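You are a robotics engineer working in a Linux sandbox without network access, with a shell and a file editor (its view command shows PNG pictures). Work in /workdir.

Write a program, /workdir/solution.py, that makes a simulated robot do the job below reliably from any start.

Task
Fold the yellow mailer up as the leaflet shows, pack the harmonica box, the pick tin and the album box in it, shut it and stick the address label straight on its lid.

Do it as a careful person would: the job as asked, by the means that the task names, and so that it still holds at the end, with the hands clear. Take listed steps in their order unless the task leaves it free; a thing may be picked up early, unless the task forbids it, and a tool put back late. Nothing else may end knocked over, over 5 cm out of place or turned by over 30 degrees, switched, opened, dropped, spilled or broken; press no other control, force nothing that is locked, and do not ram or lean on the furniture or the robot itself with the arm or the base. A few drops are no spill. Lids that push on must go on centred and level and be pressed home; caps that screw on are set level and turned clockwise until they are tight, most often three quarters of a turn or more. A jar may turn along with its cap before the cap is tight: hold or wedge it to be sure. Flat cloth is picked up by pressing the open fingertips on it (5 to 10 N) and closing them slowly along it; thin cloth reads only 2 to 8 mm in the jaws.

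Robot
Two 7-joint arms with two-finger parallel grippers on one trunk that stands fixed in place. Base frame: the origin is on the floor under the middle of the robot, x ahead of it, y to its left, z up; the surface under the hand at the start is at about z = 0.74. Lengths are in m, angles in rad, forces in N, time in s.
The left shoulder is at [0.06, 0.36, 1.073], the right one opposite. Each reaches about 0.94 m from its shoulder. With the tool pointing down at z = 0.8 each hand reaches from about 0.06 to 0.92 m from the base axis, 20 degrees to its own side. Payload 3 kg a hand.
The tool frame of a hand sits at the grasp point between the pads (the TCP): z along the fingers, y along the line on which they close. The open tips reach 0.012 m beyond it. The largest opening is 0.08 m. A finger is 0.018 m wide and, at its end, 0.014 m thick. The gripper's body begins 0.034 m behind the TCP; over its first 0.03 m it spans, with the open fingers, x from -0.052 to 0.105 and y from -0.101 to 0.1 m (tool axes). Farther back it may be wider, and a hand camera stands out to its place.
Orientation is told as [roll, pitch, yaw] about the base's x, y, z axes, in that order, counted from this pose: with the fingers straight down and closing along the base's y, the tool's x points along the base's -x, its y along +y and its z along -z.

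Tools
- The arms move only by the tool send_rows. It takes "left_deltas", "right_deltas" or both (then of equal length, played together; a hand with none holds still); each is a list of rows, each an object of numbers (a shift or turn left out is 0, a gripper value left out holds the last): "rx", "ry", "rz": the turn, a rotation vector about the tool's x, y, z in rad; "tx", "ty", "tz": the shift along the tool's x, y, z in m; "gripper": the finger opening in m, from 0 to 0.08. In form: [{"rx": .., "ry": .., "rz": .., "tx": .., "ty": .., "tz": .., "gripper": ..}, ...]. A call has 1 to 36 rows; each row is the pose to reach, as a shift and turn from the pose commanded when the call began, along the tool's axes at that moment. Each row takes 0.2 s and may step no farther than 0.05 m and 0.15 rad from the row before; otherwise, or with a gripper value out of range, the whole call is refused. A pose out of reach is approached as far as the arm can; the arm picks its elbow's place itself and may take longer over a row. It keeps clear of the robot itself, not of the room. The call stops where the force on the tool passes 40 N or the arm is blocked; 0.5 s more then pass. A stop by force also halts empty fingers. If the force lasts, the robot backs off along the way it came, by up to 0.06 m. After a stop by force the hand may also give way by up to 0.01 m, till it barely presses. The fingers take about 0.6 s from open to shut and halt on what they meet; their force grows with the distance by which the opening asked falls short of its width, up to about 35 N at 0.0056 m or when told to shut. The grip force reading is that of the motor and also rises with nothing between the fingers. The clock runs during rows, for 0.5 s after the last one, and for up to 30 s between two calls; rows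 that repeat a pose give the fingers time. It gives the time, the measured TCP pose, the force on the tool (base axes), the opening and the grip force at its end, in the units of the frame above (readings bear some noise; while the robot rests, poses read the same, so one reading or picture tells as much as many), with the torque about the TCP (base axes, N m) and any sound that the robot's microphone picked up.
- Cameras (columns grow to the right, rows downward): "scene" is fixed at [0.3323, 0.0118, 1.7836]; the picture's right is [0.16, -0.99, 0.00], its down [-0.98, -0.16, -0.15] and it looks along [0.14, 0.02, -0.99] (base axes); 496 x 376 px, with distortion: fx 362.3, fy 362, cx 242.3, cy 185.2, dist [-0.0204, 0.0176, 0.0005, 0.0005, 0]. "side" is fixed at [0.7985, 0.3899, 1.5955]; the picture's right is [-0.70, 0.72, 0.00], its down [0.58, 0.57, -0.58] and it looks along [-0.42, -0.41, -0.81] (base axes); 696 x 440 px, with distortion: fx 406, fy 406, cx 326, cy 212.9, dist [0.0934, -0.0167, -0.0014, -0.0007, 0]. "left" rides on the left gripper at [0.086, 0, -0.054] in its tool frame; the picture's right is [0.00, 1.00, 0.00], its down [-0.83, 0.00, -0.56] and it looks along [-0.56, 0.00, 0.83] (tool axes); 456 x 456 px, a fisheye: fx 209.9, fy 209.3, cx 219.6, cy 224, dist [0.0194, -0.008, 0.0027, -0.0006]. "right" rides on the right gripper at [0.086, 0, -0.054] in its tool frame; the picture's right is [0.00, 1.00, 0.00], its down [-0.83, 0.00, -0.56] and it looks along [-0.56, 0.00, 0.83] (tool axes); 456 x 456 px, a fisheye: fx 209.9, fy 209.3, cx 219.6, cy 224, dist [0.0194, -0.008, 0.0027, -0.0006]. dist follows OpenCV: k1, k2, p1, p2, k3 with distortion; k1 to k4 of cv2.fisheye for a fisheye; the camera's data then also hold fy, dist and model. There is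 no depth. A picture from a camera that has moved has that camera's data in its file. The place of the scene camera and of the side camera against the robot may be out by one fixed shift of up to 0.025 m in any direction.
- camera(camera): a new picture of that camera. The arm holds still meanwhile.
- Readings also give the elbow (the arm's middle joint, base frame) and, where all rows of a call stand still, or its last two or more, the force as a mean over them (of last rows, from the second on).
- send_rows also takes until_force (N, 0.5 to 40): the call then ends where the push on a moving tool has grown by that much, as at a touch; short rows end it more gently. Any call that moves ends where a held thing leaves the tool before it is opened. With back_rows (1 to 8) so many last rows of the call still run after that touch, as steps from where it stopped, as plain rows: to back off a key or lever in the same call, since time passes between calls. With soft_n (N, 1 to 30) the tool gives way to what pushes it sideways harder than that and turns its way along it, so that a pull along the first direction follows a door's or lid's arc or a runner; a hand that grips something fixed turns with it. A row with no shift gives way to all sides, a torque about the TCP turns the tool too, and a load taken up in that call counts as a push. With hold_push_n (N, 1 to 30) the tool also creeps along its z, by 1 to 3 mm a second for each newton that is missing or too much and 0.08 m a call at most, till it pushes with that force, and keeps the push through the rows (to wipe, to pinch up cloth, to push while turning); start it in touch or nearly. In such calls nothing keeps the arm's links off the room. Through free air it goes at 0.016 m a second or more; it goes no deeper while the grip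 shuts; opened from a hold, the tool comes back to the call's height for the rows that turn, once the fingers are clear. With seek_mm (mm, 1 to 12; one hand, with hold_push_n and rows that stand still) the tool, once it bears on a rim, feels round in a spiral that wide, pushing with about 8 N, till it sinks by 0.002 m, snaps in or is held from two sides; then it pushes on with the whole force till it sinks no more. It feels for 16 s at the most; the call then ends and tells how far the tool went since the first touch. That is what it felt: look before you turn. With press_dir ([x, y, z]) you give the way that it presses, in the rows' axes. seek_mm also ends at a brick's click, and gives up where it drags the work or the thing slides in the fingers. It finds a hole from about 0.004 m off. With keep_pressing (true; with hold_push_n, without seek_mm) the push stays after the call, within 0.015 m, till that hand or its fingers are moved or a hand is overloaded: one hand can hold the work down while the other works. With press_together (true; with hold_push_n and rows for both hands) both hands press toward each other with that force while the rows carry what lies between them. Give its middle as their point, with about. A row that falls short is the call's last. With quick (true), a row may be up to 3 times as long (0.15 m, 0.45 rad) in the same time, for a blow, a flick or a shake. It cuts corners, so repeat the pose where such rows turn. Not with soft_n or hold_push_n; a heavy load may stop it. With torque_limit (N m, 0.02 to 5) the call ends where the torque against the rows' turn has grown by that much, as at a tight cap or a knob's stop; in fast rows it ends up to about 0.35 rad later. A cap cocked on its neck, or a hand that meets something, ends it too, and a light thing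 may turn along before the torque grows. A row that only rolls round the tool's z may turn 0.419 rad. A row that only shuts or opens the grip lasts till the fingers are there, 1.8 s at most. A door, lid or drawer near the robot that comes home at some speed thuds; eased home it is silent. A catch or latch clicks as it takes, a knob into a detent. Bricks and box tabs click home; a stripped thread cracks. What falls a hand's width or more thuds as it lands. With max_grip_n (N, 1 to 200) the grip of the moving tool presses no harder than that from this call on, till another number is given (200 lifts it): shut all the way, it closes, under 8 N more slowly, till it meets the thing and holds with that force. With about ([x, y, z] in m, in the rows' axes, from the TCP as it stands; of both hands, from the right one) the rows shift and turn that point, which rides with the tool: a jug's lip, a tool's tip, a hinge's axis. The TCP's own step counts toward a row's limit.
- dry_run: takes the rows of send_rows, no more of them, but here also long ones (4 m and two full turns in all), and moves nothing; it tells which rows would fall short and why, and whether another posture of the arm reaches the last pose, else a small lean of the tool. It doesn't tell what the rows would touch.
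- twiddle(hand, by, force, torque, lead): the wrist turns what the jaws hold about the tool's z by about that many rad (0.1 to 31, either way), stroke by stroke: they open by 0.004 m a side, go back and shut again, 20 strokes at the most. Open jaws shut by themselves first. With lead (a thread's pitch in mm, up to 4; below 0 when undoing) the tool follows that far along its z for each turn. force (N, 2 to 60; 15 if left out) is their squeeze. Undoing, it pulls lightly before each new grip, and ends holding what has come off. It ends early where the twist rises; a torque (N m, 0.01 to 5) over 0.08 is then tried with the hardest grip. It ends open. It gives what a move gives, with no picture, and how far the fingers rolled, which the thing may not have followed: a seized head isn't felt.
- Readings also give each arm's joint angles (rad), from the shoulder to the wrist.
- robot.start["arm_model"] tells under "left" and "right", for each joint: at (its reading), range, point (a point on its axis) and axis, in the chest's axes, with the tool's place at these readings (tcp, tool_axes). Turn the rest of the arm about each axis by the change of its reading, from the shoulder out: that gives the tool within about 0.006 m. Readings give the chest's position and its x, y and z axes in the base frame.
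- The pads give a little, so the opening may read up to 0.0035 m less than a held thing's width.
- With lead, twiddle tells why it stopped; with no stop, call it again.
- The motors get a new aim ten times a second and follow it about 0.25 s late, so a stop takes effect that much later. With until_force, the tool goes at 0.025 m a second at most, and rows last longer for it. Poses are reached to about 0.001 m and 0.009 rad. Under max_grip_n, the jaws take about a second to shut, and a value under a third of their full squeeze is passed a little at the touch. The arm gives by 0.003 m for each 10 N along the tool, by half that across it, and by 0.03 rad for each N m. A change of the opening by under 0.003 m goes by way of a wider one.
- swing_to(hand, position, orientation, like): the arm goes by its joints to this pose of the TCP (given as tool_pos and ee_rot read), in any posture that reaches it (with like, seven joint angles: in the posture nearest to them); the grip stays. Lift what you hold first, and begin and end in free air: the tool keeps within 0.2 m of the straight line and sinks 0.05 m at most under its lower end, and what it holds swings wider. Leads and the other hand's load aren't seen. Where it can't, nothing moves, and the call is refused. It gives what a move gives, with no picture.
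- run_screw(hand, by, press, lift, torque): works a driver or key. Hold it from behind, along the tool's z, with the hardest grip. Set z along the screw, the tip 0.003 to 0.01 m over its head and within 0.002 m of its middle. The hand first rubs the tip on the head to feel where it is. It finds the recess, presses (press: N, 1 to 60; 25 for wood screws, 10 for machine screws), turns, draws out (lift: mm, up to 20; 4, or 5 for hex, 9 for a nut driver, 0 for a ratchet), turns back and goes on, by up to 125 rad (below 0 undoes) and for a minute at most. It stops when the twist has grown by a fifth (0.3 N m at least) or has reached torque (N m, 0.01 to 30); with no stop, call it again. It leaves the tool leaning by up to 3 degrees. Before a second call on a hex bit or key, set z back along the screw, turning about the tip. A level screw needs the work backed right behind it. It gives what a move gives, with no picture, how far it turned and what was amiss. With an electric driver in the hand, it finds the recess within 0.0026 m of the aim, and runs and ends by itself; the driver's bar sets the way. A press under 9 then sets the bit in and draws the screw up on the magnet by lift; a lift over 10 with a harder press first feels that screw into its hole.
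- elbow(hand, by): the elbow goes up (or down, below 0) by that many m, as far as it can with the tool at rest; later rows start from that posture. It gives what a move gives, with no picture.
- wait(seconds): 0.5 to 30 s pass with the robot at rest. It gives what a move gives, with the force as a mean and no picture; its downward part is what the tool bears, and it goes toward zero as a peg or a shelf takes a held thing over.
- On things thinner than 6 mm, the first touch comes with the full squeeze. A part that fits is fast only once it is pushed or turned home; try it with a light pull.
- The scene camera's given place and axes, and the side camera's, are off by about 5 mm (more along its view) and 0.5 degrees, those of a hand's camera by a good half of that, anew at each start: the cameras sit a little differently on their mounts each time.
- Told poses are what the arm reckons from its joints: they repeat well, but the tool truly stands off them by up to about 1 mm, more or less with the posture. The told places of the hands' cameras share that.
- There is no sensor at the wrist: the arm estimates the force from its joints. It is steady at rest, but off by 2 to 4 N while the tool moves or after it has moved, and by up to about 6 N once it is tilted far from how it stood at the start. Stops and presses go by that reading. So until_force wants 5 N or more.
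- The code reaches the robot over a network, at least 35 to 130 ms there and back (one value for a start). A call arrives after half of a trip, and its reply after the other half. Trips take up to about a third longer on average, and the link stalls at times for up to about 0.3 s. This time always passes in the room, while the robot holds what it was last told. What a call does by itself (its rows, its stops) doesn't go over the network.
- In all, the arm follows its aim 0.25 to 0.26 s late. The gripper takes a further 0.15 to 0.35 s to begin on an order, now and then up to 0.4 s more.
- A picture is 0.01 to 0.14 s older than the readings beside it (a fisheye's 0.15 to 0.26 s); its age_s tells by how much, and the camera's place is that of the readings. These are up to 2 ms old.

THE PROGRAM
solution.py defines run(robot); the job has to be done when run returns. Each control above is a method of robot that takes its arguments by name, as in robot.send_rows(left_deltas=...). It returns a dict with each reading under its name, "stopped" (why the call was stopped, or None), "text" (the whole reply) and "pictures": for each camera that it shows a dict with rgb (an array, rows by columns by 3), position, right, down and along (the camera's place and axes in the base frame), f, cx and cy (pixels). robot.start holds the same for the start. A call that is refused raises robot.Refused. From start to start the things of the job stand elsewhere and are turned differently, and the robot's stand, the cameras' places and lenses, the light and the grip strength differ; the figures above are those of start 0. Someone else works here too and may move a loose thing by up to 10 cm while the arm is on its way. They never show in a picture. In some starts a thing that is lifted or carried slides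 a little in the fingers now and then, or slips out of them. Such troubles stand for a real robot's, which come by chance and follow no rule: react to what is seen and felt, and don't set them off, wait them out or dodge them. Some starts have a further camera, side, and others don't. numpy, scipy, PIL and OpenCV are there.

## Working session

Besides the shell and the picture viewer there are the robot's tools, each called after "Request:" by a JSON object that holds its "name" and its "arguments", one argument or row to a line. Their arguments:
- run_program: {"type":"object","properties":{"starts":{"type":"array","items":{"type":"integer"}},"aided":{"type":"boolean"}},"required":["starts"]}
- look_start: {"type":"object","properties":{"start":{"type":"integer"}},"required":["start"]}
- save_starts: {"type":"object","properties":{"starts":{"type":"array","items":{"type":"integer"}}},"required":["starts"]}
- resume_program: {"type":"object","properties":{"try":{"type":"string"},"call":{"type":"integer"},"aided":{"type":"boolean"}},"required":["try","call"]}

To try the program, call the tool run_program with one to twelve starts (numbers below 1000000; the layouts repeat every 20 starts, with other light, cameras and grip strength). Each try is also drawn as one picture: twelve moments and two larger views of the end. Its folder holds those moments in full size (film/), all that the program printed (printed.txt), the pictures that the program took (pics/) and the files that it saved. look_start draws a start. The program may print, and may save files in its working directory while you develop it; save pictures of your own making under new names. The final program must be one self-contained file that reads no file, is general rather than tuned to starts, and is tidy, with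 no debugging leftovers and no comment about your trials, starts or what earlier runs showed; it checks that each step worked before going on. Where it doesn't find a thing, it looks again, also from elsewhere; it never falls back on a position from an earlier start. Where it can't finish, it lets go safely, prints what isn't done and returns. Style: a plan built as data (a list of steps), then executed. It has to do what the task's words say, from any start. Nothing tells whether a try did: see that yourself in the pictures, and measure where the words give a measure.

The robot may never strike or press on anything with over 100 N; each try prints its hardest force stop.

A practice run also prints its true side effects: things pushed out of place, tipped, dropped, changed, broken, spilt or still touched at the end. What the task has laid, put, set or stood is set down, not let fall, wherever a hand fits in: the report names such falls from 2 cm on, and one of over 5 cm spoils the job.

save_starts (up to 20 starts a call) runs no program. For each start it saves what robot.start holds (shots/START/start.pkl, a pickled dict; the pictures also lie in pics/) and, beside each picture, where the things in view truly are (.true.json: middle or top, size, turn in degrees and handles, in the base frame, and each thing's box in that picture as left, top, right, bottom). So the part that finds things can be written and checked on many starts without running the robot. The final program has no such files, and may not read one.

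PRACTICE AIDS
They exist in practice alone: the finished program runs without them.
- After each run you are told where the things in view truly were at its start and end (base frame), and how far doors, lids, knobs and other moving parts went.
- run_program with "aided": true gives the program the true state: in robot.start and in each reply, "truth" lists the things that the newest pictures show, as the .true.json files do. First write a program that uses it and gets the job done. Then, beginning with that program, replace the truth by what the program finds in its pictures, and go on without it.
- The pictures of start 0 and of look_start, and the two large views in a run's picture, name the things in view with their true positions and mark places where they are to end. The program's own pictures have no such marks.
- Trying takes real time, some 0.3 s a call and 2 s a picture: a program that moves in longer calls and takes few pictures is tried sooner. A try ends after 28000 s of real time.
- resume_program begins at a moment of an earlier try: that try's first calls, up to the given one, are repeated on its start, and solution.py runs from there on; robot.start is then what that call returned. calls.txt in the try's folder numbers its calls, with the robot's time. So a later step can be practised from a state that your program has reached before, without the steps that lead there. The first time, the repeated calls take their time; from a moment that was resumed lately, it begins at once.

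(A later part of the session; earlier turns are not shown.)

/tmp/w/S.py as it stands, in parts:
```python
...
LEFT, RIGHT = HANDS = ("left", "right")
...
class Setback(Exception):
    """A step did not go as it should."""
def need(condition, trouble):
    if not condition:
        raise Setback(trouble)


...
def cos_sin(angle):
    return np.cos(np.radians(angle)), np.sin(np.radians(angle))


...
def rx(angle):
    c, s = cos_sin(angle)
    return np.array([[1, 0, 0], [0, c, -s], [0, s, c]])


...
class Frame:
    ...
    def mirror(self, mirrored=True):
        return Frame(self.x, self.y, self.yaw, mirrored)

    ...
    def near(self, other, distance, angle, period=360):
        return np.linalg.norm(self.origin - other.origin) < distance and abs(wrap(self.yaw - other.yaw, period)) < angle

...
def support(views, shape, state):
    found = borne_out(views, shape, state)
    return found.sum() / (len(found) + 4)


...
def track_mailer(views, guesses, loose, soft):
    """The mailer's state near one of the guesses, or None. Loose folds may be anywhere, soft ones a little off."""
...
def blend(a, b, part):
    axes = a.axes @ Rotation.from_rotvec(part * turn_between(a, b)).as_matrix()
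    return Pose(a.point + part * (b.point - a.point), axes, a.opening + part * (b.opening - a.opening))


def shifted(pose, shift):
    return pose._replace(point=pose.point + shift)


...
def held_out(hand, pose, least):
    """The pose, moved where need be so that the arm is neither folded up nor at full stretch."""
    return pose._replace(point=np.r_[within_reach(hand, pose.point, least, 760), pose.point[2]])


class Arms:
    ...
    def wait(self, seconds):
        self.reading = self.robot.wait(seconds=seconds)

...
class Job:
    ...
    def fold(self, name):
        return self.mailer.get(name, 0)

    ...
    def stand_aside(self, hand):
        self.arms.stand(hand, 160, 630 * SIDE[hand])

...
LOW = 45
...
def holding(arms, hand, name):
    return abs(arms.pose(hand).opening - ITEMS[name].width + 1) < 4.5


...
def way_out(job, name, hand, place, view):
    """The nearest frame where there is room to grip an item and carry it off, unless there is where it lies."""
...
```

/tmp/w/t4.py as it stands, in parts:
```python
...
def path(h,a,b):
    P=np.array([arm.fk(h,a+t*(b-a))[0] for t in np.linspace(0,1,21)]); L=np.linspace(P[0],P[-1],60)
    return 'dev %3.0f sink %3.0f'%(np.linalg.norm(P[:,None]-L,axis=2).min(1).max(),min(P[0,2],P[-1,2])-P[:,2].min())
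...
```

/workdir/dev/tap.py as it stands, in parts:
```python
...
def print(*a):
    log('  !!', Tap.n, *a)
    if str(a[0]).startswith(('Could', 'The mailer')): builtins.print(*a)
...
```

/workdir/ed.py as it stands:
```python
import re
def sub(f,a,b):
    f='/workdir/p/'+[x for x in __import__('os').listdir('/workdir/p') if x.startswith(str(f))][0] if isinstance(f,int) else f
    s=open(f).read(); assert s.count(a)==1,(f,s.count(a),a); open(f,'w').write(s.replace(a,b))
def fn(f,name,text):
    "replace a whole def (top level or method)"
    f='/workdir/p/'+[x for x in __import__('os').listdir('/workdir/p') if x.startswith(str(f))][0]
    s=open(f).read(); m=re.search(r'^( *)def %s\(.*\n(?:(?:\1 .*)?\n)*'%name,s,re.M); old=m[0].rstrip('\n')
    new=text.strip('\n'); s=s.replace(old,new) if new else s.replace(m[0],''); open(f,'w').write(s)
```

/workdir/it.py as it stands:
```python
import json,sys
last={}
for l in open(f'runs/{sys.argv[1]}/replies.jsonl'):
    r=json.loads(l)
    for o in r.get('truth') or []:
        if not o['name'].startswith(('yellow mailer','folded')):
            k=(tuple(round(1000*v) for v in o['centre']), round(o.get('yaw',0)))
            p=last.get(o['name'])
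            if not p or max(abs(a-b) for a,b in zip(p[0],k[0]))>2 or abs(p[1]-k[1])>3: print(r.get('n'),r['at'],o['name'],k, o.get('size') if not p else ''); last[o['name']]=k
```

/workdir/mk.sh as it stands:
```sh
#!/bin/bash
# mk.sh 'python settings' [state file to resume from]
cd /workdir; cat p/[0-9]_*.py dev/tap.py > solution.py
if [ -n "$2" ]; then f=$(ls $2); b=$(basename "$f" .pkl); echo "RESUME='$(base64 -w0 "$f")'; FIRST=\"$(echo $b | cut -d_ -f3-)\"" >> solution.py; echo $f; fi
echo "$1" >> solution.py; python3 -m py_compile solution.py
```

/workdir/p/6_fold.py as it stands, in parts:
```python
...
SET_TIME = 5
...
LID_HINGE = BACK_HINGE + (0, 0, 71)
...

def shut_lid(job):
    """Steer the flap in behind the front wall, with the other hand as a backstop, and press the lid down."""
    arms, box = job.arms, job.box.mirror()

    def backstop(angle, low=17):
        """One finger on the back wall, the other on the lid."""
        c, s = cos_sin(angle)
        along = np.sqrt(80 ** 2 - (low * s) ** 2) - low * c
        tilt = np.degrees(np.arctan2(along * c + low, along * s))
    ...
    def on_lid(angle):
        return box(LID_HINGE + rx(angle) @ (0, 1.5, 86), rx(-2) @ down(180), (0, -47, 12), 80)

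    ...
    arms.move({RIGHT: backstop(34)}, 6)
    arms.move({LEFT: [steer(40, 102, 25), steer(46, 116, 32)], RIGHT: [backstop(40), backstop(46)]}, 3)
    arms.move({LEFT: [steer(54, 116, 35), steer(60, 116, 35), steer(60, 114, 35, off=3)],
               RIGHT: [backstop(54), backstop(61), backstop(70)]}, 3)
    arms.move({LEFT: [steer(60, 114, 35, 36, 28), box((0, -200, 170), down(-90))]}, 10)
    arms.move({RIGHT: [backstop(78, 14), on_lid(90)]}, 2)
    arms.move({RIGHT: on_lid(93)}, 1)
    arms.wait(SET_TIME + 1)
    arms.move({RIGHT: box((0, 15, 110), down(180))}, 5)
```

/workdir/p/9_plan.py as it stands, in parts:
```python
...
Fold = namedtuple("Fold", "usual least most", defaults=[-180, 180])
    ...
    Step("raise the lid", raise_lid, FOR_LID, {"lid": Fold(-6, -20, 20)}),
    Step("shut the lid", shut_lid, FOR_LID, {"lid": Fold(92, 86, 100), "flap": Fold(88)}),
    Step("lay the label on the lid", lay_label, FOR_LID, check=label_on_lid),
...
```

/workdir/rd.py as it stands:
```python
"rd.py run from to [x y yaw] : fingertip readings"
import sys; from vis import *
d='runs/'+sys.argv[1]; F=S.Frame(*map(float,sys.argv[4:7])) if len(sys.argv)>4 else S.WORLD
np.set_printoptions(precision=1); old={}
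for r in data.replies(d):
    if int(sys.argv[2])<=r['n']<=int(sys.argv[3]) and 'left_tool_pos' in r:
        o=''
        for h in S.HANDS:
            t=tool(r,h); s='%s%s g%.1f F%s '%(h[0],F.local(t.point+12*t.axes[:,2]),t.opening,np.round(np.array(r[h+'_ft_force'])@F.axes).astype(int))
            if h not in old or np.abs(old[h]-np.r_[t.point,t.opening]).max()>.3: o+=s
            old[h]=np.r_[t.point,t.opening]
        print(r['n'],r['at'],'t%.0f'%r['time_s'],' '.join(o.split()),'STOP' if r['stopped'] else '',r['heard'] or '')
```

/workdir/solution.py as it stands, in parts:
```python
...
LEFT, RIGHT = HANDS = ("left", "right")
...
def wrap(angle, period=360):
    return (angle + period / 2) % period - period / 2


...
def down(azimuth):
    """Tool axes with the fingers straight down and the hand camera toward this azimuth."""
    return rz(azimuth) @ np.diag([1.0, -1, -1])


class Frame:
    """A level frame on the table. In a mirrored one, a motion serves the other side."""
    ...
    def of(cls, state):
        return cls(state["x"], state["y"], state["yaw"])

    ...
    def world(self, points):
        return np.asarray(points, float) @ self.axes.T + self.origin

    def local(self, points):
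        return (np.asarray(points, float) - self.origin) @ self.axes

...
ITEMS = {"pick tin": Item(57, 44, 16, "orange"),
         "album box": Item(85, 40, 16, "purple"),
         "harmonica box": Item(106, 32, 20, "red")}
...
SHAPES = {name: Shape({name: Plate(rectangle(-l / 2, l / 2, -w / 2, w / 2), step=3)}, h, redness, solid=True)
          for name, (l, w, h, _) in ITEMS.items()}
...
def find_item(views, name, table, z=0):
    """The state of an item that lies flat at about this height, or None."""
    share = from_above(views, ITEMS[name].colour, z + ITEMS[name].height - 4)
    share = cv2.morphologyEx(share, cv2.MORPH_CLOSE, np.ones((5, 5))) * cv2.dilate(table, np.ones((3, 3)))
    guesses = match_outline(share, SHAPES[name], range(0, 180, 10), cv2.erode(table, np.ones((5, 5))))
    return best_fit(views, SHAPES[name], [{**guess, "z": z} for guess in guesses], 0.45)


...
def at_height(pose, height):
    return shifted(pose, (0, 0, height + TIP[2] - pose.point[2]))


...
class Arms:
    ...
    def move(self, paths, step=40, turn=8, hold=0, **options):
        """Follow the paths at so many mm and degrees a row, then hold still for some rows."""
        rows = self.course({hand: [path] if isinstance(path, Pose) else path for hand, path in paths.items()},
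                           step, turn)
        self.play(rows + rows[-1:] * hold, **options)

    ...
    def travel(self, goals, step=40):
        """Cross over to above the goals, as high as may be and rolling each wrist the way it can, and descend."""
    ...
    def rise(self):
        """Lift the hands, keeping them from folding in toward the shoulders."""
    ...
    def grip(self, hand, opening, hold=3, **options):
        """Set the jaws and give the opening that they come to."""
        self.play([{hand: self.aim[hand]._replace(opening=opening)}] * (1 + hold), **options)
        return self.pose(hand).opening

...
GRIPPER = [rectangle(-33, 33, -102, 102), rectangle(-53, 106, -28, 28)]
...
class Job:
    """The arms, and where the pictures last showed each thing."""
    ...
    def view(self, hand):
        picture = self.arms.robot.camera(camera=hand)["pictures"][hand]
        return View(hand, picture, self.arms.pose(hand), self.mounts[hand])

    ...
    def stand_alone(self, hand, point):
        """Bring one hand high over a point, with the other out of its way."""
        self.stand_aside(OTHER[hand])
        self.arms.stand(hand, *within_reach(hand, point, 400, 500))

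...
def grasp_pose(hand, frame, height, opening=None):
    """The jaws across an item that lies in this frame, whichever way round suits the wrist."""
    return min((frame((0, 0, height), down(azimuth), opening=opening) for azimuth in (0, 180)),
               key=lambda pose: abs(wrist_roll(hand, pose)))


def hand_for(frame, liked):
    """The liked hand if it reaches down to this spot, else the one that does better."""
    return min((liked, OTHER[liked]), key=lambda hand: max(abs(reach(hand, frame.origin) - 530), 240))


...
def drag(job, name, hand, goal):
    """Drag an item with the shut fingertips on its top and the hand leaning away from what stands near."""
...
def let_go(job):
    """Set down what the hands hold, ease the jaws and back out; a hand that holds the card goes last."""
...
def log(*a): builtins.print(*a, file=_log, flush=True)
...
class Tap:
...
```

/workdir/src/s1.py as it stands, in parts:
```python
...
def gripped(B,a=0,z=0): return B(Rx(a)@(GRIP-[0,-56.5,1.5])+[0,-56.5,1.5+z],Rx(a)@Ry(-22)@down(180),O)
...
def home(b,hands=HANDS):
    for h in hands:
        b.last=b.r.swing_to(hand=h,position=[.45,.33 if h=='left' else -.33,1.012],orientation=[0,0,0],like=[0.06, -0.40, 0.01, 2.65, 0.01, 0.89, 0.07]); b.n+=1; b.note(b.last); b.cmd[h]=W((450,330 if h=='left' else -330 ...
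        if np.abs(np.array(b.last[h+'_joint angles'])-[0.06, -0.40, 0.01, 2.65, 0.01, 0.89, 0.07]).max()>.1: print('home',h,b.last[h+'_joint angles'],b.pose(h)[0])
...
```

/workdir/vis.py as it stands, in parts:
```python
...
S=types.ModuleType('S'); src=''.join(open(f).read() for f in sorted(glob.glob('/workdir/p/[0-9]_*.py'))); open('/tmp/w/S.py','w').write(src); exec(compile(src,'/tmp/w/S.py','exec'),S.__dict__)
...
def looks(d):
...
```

View /workdir/v/m.png

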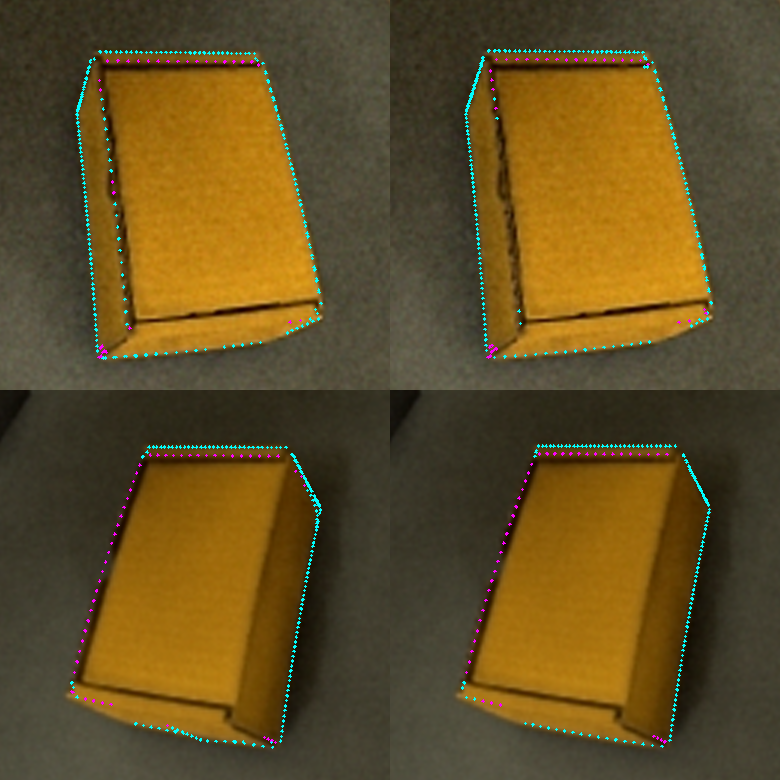

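```bash
cd /workdir && grep -n 'fold("lid")\|"lid"' p/8_label.py; PYTHONPATH=/workdir python3 - <<'E'
from ed import *
fn(2,'sweep_folds','''
def sweep_folds(views, state, names, score):
    """Set each of these folds to the angle that scores best, near ones preferred. The lid can't sink in."""
    for name in names:
        now, most = state.get(name, 0), 95 if name == "lid" else 145
        angles = sorted(np.r_[min(now, most), -72:most:5], key=lambda angle: abs(angle - now))
        scores = [score(views, {**state, name: angle}) - rank for rank, angle in enumerate(angles)]
        state = {**state, name: angles[np.argmax(scores)]}
    return state
''')
E
cat > dev/shut.py <<'E'
import sys; sys.path.insert(0,'/workdir')
from vis import *
from multiprocessing import Pool
def one(d):
    try: L=looks(d)
    except Exception: return []
    out=[]
    for n,l in L.items():
        if l['hoped'].get('lid')==92 and l['true']:
            V=l['views']()[:2]; b=l['before']; f=S.track_mailer(V,[{**b,**l['hoped']},b],l['hoped'],set(l['soft']))
            out.append('%s %s | old %d %d true %d %d'%(d[5:],f and '%d %d sup %.2f'%(f['lid'],f['flap'],S.support(V,S.MAILER,f)),l['found']['lid'],l['found']['flap'],l['true']['lid'],l['true']['flap']))
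    return out
if __name__=='__main__':
    with Pool(4) as p:
        for o in p.map(one,sorted(os.path.dirname(f) for f in glob.glob('runs/0[34]*/looks.jsonl'))):
            for s in o: print(s)
E
OMP_NUM_THREADS=1 timeout 550 python3 dev/shut.py
```

```text
032_start102 91 85 sup 0.85 | old 91 88 true 93 86
033_start204 92 88 sup 0.87 | old 92 88 true 93 86
033_start211 93 83 sup 0.87 | old 93 83 true 93 85
033_start212 92 88 sup 0.87 | old 92 88 true 93 85
033_start213 93 83 sup 0.87 | old 93 83 true 94 85
033_start218 93 87 sup 0.86 | old 93 87 true 93 86
035_start300 92 88 sup 0.87 | old 92 88 true 93 86
035_start301 93 83 sup 0.87 | old 93 83 true 93 85
035_start303 91 88 sup 0.87 | old 91 88 true 92 86
035_start305 91 88 sup 0.87 | old 91 88 true 93 86
035_start308 95 81 sup 0.80 | old 92 88 true 94 85
035_start309 94 82 sup 0.85 | old 94 82 true 93 85
035_start310 92 88 sup 0.88 | old 92 88 true 93 85
035_start315 91 88 sup 0.87 | old 91 88 true 93 86
035_start317 91 87 sup 0.88 | old 91 87 true 92 87
035_start318 91 87 sup 0.87 | old 91 87 true 93 86
037_start400 92 87 sup 0.88 | old 92 87 true 93 85
037_start402 91 87 sup 0.88 | old 91 87 true 93 86
037_start406 92 88 sup 0.87 | old 92 88 true 93 86
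037_start407 92 88 sup 0.88 | old 92 88 true 93 86
037_start411 92 87 sup 0.87 | old 92 88 true 93 85
037_start412 93 83 sup 0.87 | old 93 83 true 93 85
037_start413 91 88 sup 0.88 | old 91 88 true 93 86
037_start414 93 83 sup 0.86 | old 93 83 true 94 85
037_start416 91 87 sup 0.89 | old 91 87 true 93 86
037_start419 92 87 sup 0.86 | old 92 87 true 93 86
040_start500 93 84 sup 0.86 | old 93 84 true 93 85
040_start501 92 84 sup 0.87 | old 92 84 true 93 85
040_start502 92 88 sup 0.86 | old 92 88 true 93 85
040_start503 93 83 sup 0.87 | old 93 83 true 94 85
040_start504 91 88 sup 0.88 | old 91 87 true 93 86
040_start505 92 88 sup 0.87 | old 92 87 true 93 85
040_start508 92 84 sup 0.82 | old 92 87 true 93 86
040_start510 92 87 sup 0.87 | old 92 87 true 93 85
040_start514 92 87 sup 0.86 | old 92 87 true 93 85
040_start517 92 88 sup 0.88 | old 92 88 true 93 85
047_start701 92 88 sup 0.87 | old 92 88 true 93 86
047_start702 91 87 sup 0.88 | old 91 87 true 93 86
047_start703 92 88 sup 0.85 | old 92 87 true 93 85
047_start705 92 88 sup 0.87 | old 92 88 true 93 85
047_start707 92 88 sup 0.88 | old 92 88 true 93 86
047_start708 93 83 sup 0.86 | old 93 83 true 93 85
047_start709 91 87 sup 0.88 | old 91 88 true 93 86
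047_start712 93 83 sup 0.88 | old 127 50 true 94 85
047_start712 93 83 sup 0.87 | old 93 83 true 94 85
047_start714 92 87 sup 0.85 | old 92 87 true 93 85
047_start716 93 83 sup 0.87 | old 93 83 true 94 85
047_start717 91 87 sup 0.86 | old 91 87 true 93 86
```

```bash
cd /workdir && ./mk.sh 'USE_TRUTH=False' runs/047_start712/state_351_pack_the_pick_tin.pkl; python3 it.py 047_start712 | head -24 | grep "set_down\|init"; cat >> solution.py <<'E'
def run(robot):
    job = Job(Tap(robot)); arms = job.arms
    def where(n):
        t = Tap.T[n]; return np.array(t['centre'][:2]) * 1000, t['yaw'], t['centre'][2]
    for name in ITEMS:
        item = ITEMS[name]; hand = hand_for(Frame.of(job.items[name]), LEFT)
        try:
            arms.rise(); job.stand_alone(hand, Frame.of(job.items[name]).origin)
            for off in (0, 15, -15, item.length / 2 - 2, 2 - item.length / 2):
                p, yaw, _ = where(name); job.items[name].update(x=p[0], y=p[1], yaw=yaw)
                if off == 0: arms.travel({hand: grasp_pose(hand, Frame.of(job.items[name]), 85, 75)})
                azimuth = np.degrees(np.arctan2(*arms.aim[hand].axes[1::-1, 0]))
                place = Frame(*p, azimuth + wrap(yaw - azimuth, 180))
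                arms.move({hand: [place((off, 0, item.height + 8), down(0), opening=item.width + 14), place((off, 0, item.height - 7), down(0))]}, 12)
                arms.grip(hand, 0)
                v = job.view(hand); f = find_item([v], name, job.table)
                log(Tap.n, name, off, f and (place.local(Frame.of(f).origin), wrap(f['yaw'] - yaw, 180), support([v], SHAPES[name], f)))
                arms.grip(hand, item.width + 14)
            arms.move({hand: at_height(arms.aim[hand], 85)})
            for s in ((0, 25), (0, -25)):
                p, yaw, _ = where(name); job.items[name].update(x=p[0], y=p[1], yaw=yaw)
                place = Frame.of(job.items[name]); g = place.world((*s, 0))
                drag(job, name, hand, Frame(*g[:2], yaw))
                job.view(hand); q, y2, z = where(name)
                log(name, s, place.local((*q, 0)), y2 - yaw, z)
        except Setback as e: log('SB', e); let_go(job)
E
```

```text
runs/047_start712/state_351_pack_the_pick_tin.pkl
1 __init__:575 harmonica box ((280, -198, 750), 88) [0.106, 0.032, 0.02]
1 __init__:575 pick tin ((373, -245, 748), -75) [0.058, 0.044, 0.016]
1 __init__:575 album box ((607, -138, 748), 108) [0.085, 0.04, 0.016]
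1 __init__:575 address label ((604, 349, 815), -102) [0.062, 0.088, 0.0]
1 __init__:575 label feeder ((642, 341, 777), -102) [0.12, 0.118, 0.075]
43 set_down:679 harmonica box ((484, 260, 752), 165) 
59 set_down:679 album box ((389, 323, 749), 180) 
72 set_down:679 pick tin ((286, 308, 750), 15) 
```

Request:
{"name": "resume_program", "arguments": {
  "try": "047_start712",
  "call": 351,
  "aided": true
}}

```text
start 712: the program ran to its end; ended at 1047 s after 95 calls; force stops 2, the hardest at 40 N; side effects: none; picture: runs/050_start712/film.png
truly, at the start (base frame, m): yellow mailer middle [0.378, 0.045, 0.741], turned -81.0 degrees; harmonica box middle [0.28, -0.198, 0.75], turned 88.0 degrees; yellow mailer inside top [0.382, 0.046, 0.743], turned -81.0 degrees; pick tin middle [0.373, -0.245, 0.748], turned -75.0 degrees; album box middle [0.607, -0.138, 0.748], turned 108.0 degrees; address label middle [0.604, 0.349, 0.815], turned -102.0 degrees; yellow mailer right inner wall middle [0.409, -0.153, 0.741], turned to 0.0 degrees (shut 90.0, open 0.0); yellow mailer right wall top middle [0.403, -0.115, 0.741], turned to 0.0 degrees (shut 90.0, open 0.0); label feeder middle [0.642, 0.341, 0.777], turned -102.0 degrees; yellow mailer left lid wing middle [0.542, 0.176, 0.741], turned to 0.0 degrees (shut 90.0, open 0.0); yellow mailer right back ear middle [0.484, -0.049, 0.741], turned to 0.0 degrees (shut 90.0, open 0.0); yellow mailer left back ear middle [0.45, 0.168, 0.741], turned to 0.0 degrees (shut 90.0, open 0.0); yellow mailer right outer wall middle [0.397, -0.077, 0.741], turned to -0.0 degrees (shut 90.0, open 0.0); yellow mailer right lid wing middle [0.574, -0.028, 0.741], turned to 0.0 degrees (shut 90.0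, open 0.0); yellow mailer left wall top middle [0.353, 0.206, 0.741], turned to 0.0 degrees (shut 90.0, open 0.0); yellow mailer left inner wall middle [0.347, 0.244, 0.741], turned to 0.0 degrees (shut 90.0, open 0.0)
truly, at the end (base frame, m): yellow mailer middle [0.464, -0.082, 0.741], turned -92.0 degrees; harmonica box middle [0.486, 0.262, 0.75], turned 165.0 degrees; yellow mailer inside top [0.468, -0.082, 0.743], turned -92.0 degrees; pick tin middle [0.286, 0.298, 0.748], turned 13.0 degrees; album box middle [0.389, 0.322, 0.748], turned 180.0 degrees; address label middle [0.575, 0.359, 0.79], turned -87.0 degrees; label feeder middle [0.642, 0.341, 0.777], turned -102.0 degrees; yellow mailer left outer wall middle [0.467, 0.007, 0.777], turned to 89.6 degrees (shut 90.0, open 0.0); yellow mailer left wall top middle [0.467, 0.003, 0.813], turned to 87.3 degrees (shut 90.0, open 0.0); yellow mailer left back ear middle [0.501, 0.002, 0.778], turned to 89.5 degrees (shut 90.0, open 0.0); yellow mailer left front ear middle [0.436, 0.004, 0.775], turned to 89.5 degrees (shut 90.0, open 0.0); yellow mailer left inner wall middle [0.467, 0.0, 0.778], turned to 92.1 degrees (shut 90.0, open 0.0); yellow mailer left lid wing middle [0.555, -0.011, 0.867], turned to 96.3 degrees (shut 90.0, open 0.0); folded blue t-shirt middle [0.4, 0.56, 0.771], turned -89.0 degrees; folded blue t-shirt middle [0.41, 0.565, 0.75], turned -91.0 degrees; yellow mailer back wall middle [0.524, -0.084, 0.777], turned to 85.3 degrees (shut 90.0, open 0.0)
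truly, parts that move: yellow mailer right inner wall turns from 90 (shut) to 0 (open) degrees: 0 at the start, 0 to 106.1 on the way, 90.8 at the end; yellow mailer right wall top turns from 90 (shut) to 0 (open) degrees: 0 at the start, -0.8 to 90.3 on the way, 88.6 at the end; yellow mailer left lid wing turns from 90 (shut) to 0 (open) degrees: 0 at the start, 0 to 164.8 on the way, 96.3 at the end; yellow mailer right back ear turns from 90 (shut) to 0 (open) degrees: 0 at the start, -6.9 to 145.7 on the way, 89.5 at the end; yellow mailer left back ear turns from 90 (shut) to 0 (open) degrees: 0 at the start, -6.9 to 142.6 on the way, 89.5 at the end; yellow mailer right outer wall turns from 90 (shut) to 0 (open) degrees: -0 at the start, -0.3 to 90.4 on the way, 89.6 at the end; yellow mailer right lid wing turns from 90 (shut) to 0 (open) degrees: 0 at the start, 0 to 167.7 on the way, 98.1 at the end; yellow mailer left wall top turns from 90 (shut) to 0 (open) degrees: 0 at the start, 0 to 88.6 on the way, 87.3 at the end
```

```bash
cd /workdir && cut -c1-170 runs/050_start712/log.txt
```

```text
  look 6 x=464 y=-82 yaw=-92 flap=51 lo=90 lt=87 li=92 lfe=90 lw=96 ro=90 rt=89 ri=91 rw=98 | sup 0.87 lfe+6
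13 pick tin 0 (array([-4.3, -0.2,  0. ]), np.float64(-0.5676169869639835), np.float32(0.7887016))
17 pick tin 15 (array([-5. , -0.6,  0. ]), np.float64(-3.4662752964316894), np.float32(0.8124345))
21 pick tin -15 (array([-4. , -0.3,  0. ]), np.float64(-0.02469970621503137), np.float32(0.75))
25 pick tin 26.5 (array([-5.4,  2.2,  0. ]), np.float64(-0.21301205464870065), np.float32(0.7927414))
29 pick tin -26.5 (array([-2.7, -0.3,  0. ]), np.float64(1.6912931858463764), np.float32(0.7307692))
    33 set_down:680 F 1 1 stopped in row 8 (right hand): the force on the tool changed by as much as was asked; the commanded pose now l  
pick tin (0, 25) [-0.9 19.9  0. ] -2.0 0.748
    37 set_down:680 F 2 0 stopped in row 8 (right hand): the force on the tool changed by as much as was asked; the commanded pose now l  
pick tin (0, -25) [ -0.3 -23.5   0. ] 0.0 0.748
48 album box 0 (array([-1.4, -1.4,  0. ]), np.float64(-0.7394671798799948), np.float32(0.87291473))
52 album box 15 None
56 album box -15 (array([-1.3, -2. ,  0. ]), np.float64(-0.050075180909487926), np.float32(0.83084327))
60 album box 40.5 None
    62 run:1843 F 1 1 stopped in row 9 (left hand): the force on the tool passed its limit at 40 N (the readings are from after the   
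SB stopped in row 9 (left hand): the force on the tool passed its limit at 40 N (the readings are from after the stop); the commanded pose is now the measured one
69 harmonica box 0 (array([-0.9, -1.5,  0. ]), np.float64(-0.48872333712108684), np.float32(0.9))
73 harmonica box 15 (array([-1.1, -1.8,  0. ]), np.float64(-0.4383945628681545), np.float32(0.86206895))
77 harmonica box -15 (array([-0.9, -1.7,  0. ]), np.float64(-0.6481223743593318), np.float32(0.9298246))
81 harmonica box 51.0 None
85 harmonica box -51.0 (array([-0.4, -2.1,  0. ]), np.float64(-0.11349732694549175), np.float32(0.886076))
    89 set_down:680 F 1 2 stopped in row 8 (left hand): the force on the tool changed by as much as was asked; the commanded pose now li  
harmonica box (0, 25) [-0.5 17.5  0. ] -2.0 0.75
    93 set_down:680 F 1 1 stopped in row 8 (left hand): the force on the tool changed by as much as was asked; the commanded pose now li  
harmonica box (0, -25) [ -0.2 -19.9   0. ] 2.0 0.75
```

```bash
cd /workdir; python3 it.py 050_start712 | grep -v init; python3 rd.py 050_start712 58 63;  python3 rd.py 050_start712 78 84
```

```text
10 run:1840 label feeder ((642, 341, 777), -102) [0.12, 0.118, 0.075]
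20 run:1844 pick tin ((287, 304, 748), 15) 
34 drag:1399 pick tin ((281, 321, 748), 13) 
38 drag:1399 pick tin ((286, 298, 748), 13) 
83 run:1843 address label ((574, 356, 807), -80) 
84 run:1844 address label ((575, 359, 790), -87) 
90 drag:1399 harmonica box ((480, 243, 750), 163) 
94 drag:1399 harmonica box ((486, 262, 750), 165) 
58 run:1843 t988 l[348.8 321.8 9.4] g54.5 F[ 2 -2 0] r[ 160.4 -629.6 319.9] g0.0 F[ 1 0 -1]  
59 run:1844 t990 l[348.9 321.8 9.3] g38.3 F[ 1 -1 -1]  
61 run:1847 t992 l[348.9 321.8 9.3] g54.1 F[ 1 -1 0]  
62 run:1843 t994 l[429.9 322.5 19.9] g54.1 F[ 1 -1 0] STOP 
63 let_go:1699 t996 l[430.4 322.6 80.2] g54.1 F[ 1 -1 -1]  
78 run:1847 t1018 l[498.7 256.4 13.1] g46.2 F[ 1 -2 1] r[ 160.6 -629.5 319.9] g0.0 F[2 2 1]  
79 run:1843 t1020 l[434.2 273.7 13.1] g46.2 F[ 2 -1 0]  
80 run:1844 t1022 l[434. 273.5 13. ] g31.4 F[ 2 -1 0]  
82 run:1847 t1024 l[434. 273.5 13. ] g46.2 F[ 2 -1 0]  
83 run:1843 t1027 l[533. 247.5 13.2] g46.2 F[ 0 -1 1]  
84 run:1844 t1029 l[532.9 247.5 13.1] g31.4 F[ 0 -1 0]  
```

```bash
cd /workdir && PYTHONPATH=/workdir python3 - <<'E'
from ed import *
fn(7,'pick_up','''
def take_hold(job, name, hand, depth):
    """Look at an item from close above, drag it free if need be and grip it so deep. Give where it was gripped."""
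    arms, item = job.arms, ITEMS[name]
    for _ in range(4):
        place = Frame.of(job.items[name])
        arms.travel({hand: held_out(hand, grasp_pose(hand, place, 85, 75), 320)})
        arms.wait(0.5)
        view = job.view(hand)
        found = find_item([view], name, job.table)
        need(found, f"the {name} is not where it was")
        job.items[name] = found
        if Frame.of(found).near(place, 15, 15, period=180):
            azimuth = np.degrees(np.arctan2(*arms.aim[hand].axes[1::-1, 0]))
            place = Frame(found["x"], found["y"], azimuth + wrap(found["yaw"] - azimuth, 180))
            goal = way_out(job, name, hand, place, view)
            if not goal:
                break
            drag(job, name, hand, goal)
    else:
        raise Setback(f"the {name} does not come to lie free")
    arms.move({hand: place((0, 0, item.height + 14), down(0), opening=item.width + 14)}, 20, hold=1)
    arms.move({hand: place((0, 0, item.height - depth), down(0))}, 5, until_force=12)
    arms.grip(hand, 0)
    need(holding(arms, hand, name), f"the {name} is not in the jaws")
    return place


def pick_up(job, name, hand, depth):
    """Lift an item over its like. One that does not show in the middle of the jaws is gripped anew first."""
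    arms = job.arms

    def lift():
        over = at_height(arms.aim[hand], LOW)
        arms.move({hand: blend(over, held_out(hand, over, 320), 0.25)}, 12)

    place = take_hold(job, name, hand, depth)
    held = find_item([job.view(hand)], name, job.table)
    if not (held and Frame.of(held).near(place, 10, 15, period=180)):
        arms.grip(hand, ITEMS[name].width + 14)
        lift()
        take_hold(job, name, hand, depth)
    lift()
''')
s=open('p/6_fold.py').read()
a=s.index('def shut_lid(job):')
new='''def on_lid(job, angle):
    return job.box.mirror()(LID_HINGE + rx(angle) @ (0, 1.5, 86), rx(-2) @ down(180), (0, -47, 12), 80)


def steer_flap_in(job):
    """Fold the lid over and steer its flap in behind the front wall, with the other hand as a backstop."""
    arms, box = job.arms, job.box.mirror()

    def backstop(angle, low=17):
        """One finger on the back wall, the other on the lid."""
        c, s = cos_sin(angle)
        along = np.sqrt(80 ** 2 - (low * s) ** 2) - low * c
        tilt = np.degrees(np.arctan2(along * c + low, along * s))
        return box(LID_HINGE + (0, 2, 1 - low), rx(-tilt) @ down(180), (0, 40, 12), 80)

    def steer(lid, flap, tilt, along=38, off=0):
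        corner = 8.5 * np.clip((90 + tilt - lid - flap) / 10, -1, 1)
        point = LID_HINGE + rx(lid) @ ((0, 0, 109.5) + rx(flap) @ (0, 1.5 + off, along + 8.5 + corner))
        return box(point, rx(tilt) @ down(-90), (corner, 0, 12), 50)

    lid, flap = job.fold("lid"), job.fold("flap")
    arms.travel({RIGHT: box((0, 190, 140), rx(-50) @ down(180), opening=80), LEFT: steer(lid, flap, 0, 53, 22)})
    arms.move({RIGHT: box((0, 110, 70), rx(-58) @ down(180), (0, 40, 12))})
    arms.move({LEFT: [steer(lid, flap, 0), steer(10, 60, 0), steer(24, 72, 5), steer(34, 86, 15)]}, 6)
    arms.move({RIGHT: backstop(34)}, 6)
    arms.move({LEFT: [steer(40, 102, 25), steer(46, 116, 32)], RIGHT: [backstop(40), backstop(46)]}, 3)
    arms.move({LEFT: [steer(54, 116, 35), steer(60, 116, 35), steer(60, 114, 35, off=3)],
               RIGHT: [backstop(54), backstop(61), backstop(70)]}, 3)
    arms.move({LEFT: [steer(60, 114, 35, 36, 28), box((0, -200, 170), down(-90))]}, 10)
    arms.move({RIGHT: [backstop(78, 14), on_lid(job, 90)]}, 2)


def shut_lid(job):
    """Tuck the flap in, unless the lid is nearly down already, and press the lid home."""
    arms = job.arms
    if job.fold("lid") < 70:
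        steer_flap_in(job)
    else:
        job.stand_aside(LEFT)
        arms.travel({RIGHT: shifted(on_lid(job, 90), (0, 0, 45))})
    arms.move({RIGHT: on_lid(job, 93)}, 1)
    arms.wait(SET_TIME + 1)
    arms.move({RIGHT: job.box.mirror()((0, 15, 110), down(180))}, 5)
'''
open('p/6_fold.py','w').write(s[:a]+new+s[s.index('\n',s.index('arms.move({RIGHT: box((0, 15, 110), down(180))}, 5)'))+1:])
sub(9,'"flap": Fold(88)}','"flap": Fold(88, 70)}')
E
grep -n "on_lid" p/8_label.py p/9_plan.py; tail -5 p/6_fold.py | cat -A | cut -c1-80; cat p/8_label.py
```

```text
p/8_label.py:94:def label_on_lid(job):
p/8_label.py:100:    arms, found = job.arms, label_on_lid(job)
p/8_label.py:113:    found = job.label_pressed and label_on_lid(job)
p/9_plan.py:47:    Step("lay the label on the lid", lay_label, FOR_LID, check=label_on_lid),
        arms.travel({RIGHT: shifted(on_lid(job, 90), (0, 0, 45))})$
    arms.move({RIGHT: on_lid(job, 93)}, 1)$
    arms.wait(SET_TIME + 1)$
    arms.move({RIGHT: job.box.mirror()((0, 15, 110), down(180))}, 5)$
$

# ---------------------------------------------------------------- the label
# The label bends between its thirds. One third juts out from the feeder and serves as a tab.

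THIRD, BITE = 29.7, 9
LID_TOP = 75
LABEL_PLACE = (22, 1, 0)


def on_tab(frame, root, lift, pitch, opening=0):
    """The lower pad under the tab's edge, with the tab lifted about its root and the fingers pitched down."""
    edge = root + rx(-lift) @ (0, -THIRD, 0)
    return frame(edge, rx(90 - pitch) @ down(0), (0, opening / 2, TIP[2] - BITE), opening)


def peel_label(job):
    """Look at the label from close by, lift its tab with one finger, pinch it and peel it off."""
    arms, pitch = job.arms, 45
    job.stand_alone(LEFT, Frame.of(job.label).origin)
    for _ in range(3):
        before = Frame.of(job.label)
        arms.travel({LEFT: before((0, 15, 170), down(-90))})
        arms.wait(0.5)
        found = find_label([job.view(LEFT)])
        job.label_taken = not found
        need(found, "the label is not on its feeder")
        job.label, label = found, Frame.of(found)
        if label.near(before, 15, 15):
            break
    root = np.array([0, -THIRD / 2, FEEDER_TOP])
    under = on_tab(label, root, -14, pitch, 36)
    # Fingers that point away from the robot need the forearm rolled over and the elbow to one side.
    way = 1 if label.yaw + 90 + bearing(LEFT, label.origin) < -4 else -1
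    arms.move({LEFT: at_height(arms.aim[LEFT], 240)})
    posture = (1.3 * way, 0.8, -1.2 * way, 2.4, 2.2 * way, 0.6, 1.2 * way - 1.55)
    arms.swing(LEFT, held_out(LEFT, at_height(under, 190), 440), posture)
    arms.move({LEFT: [shifted(under, label.axes @ (0, -18, height)) for height in (100, 40, 0)]}, 20)
    arms.move({LEFT: [under] + [on_tab(label, root, lift, pitch, opening)
                                for lift, opening in ((0, 34), (20, 24), (pitch, 8))]}, 3)
    arms.move({LEFT: on_tab(label, root, pitch, pitch)}, hold=5)
    job.label_taken = True
    peel = [(0, THIRD / 2, FEEDER_TOP) + rx(-angle) @ (0, -THIRD, 0) for angle in (15, 30, pitch)]
    arms.move({LEFT: [on_tab(label, spot, pitch, pitch) for spot in peel + [peel[-1] + (0, 5, 40)]]}, 4)
    lifted = at_height(arms.aim[LEFT], 200)
    clear = held_out(LEFT, at_height(lifted, 240), 560)
    arms.move({LEFT: [lifted, clear, clear._replace(axes=down(label.yaw - 90 * way))]}, 15)


def label_near(views, frame, height, pitch=0):
    """The state of the label at about this height and turn, or None."""
    white = cv2.morphologyEx(from_above(views, "white", height), cv2.MORPH_CLOSE, np.ones((5, 5)))
    near = np.linalg.norm(MAP - frame.origin[:2], axis=2) < 45
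    guesses = match_outline(white, LABEL, frame.yaw + np.arange(-40, 41, 8), near)
    return best_fit(views, LABEL, [{**guess, "z": height, "pitch": pitch} for guess in guesses])


def presser(frame, y, height):
    return frame((0, y, LID_TOP + height), rx(-55) @ down(-90), (-8, 0, 12), 0)


def lay_label(job):
    """Line the label up over the lid, lay its far end down, hold that with the other hand and let the tab go."""
    arms, pitch = job.arms, 32
    grip = place = Frame(*job.box.world(LABEL_PLACE)[:2], job.box.yaw)

    def holding_at(height, opening=0, back=0):
        return on_tab(grip, (0, -THIRD / 2, LID_TOP + height) + rx(-pitch) @ (0, -back, 0), pitch, pitch, opening)

    if not job.label_taken:
        peel_label(job)
    arms.stand(LEFT, *place.world((0, -100, 0))[:2])
    arms.stand(RIGHT, *place.world((0, 260, 0))[:2])
    arms.travel({LEFT: holding_at(50), RIGHT: presser(place, 75, 50)}, 20)
    for _ in range(3):
        arms.wait(0.5)
        view = job.view(RIGHT)
        held = label_near([view], place, LID_TOP + 41, -pitch - 3)
        job.label_taken = bool(held)
        need(held, "the label does not show in the jaws")
        need(Frame.of(shift_onto_card([view], job.mailer)).near(job.box, 18, 6), "the mailer has moved")
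        landing = Frame(*Frame.of(held).world((0, 6.5, 0))[:2], held["yaw"])
        if landing.near(place, 2.5, 1.5):
            break
        grip = Frame(*place.world(landing.local(grip.origin))[:2], grip.yaw + place.yaw - landing.yaw)
        arms.move({LEFT: holding_at(50)}, 5)
    arms.move({LEFT: holding_at(3)}, 4)
    arms.move({RIGHT: presser(place, THIRD, 8)}, 15)
    with suppress(Setback):
        arms.move({RIGHT: [presser(place, *spot) for spot in ((THIRD, -5), (THIRD, 5), (5, 5), (5, -5))]}, 1.5)
    arms.move({LEFT: [holding_at(3, 8)] * 4 + [holding_at(3, 8, 25)]}, 3)
    arms.move({LEFT: holding_at(40, 8, 120)})


def label_on_lid(job):
    return label_near(job.views, job.box, LID_TOP)


def press_label(job):
    """Press on each third of the label."""
    arms, found = job.arms, label_on_lid(job)
    need(found, "the label does not show on the lid")
    place = Frame.of(found)
    arms.travel({RIGHT: presser(place, THIRD, 25)})
    for y in (THIRD, 0, -THIRD):
        arms.move({RIGHT: presser(place, y, 5)}, 10)
        arms.move({RIGHT: presser(place, y, -6.5 + y / 20)}, 1.2, hold=3)
        need(arms.lag(RIGHT)[2] > 1.5, "the fingers do not meet the label")
        arms.move({RIGHT: presser(place, y, 8)}, 5)
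    job.label_pressed = True


def labelled(job):
    found = job.label_pressed and label_on_lid(job)
    return found and abs(wrap(found["yaw"] - job.box.yaw)) < 8
```

```bash
cd /workdir && PYTHONPATH=/workdir python3 - <<'E'
from ed import *
sub(7,'''    place = take_hold(job, name, hand, depth)
''','''    job.stand_alone(hand, Frame.of(job.items[name]).origin)
    place = take_hold(job, name, hand, depth)
''')
E
./mk.sh 'USE_TRUTH=False'; python3 -m pyflakes solution.py 2>/dev/null | head
```

```text
(no output)
```

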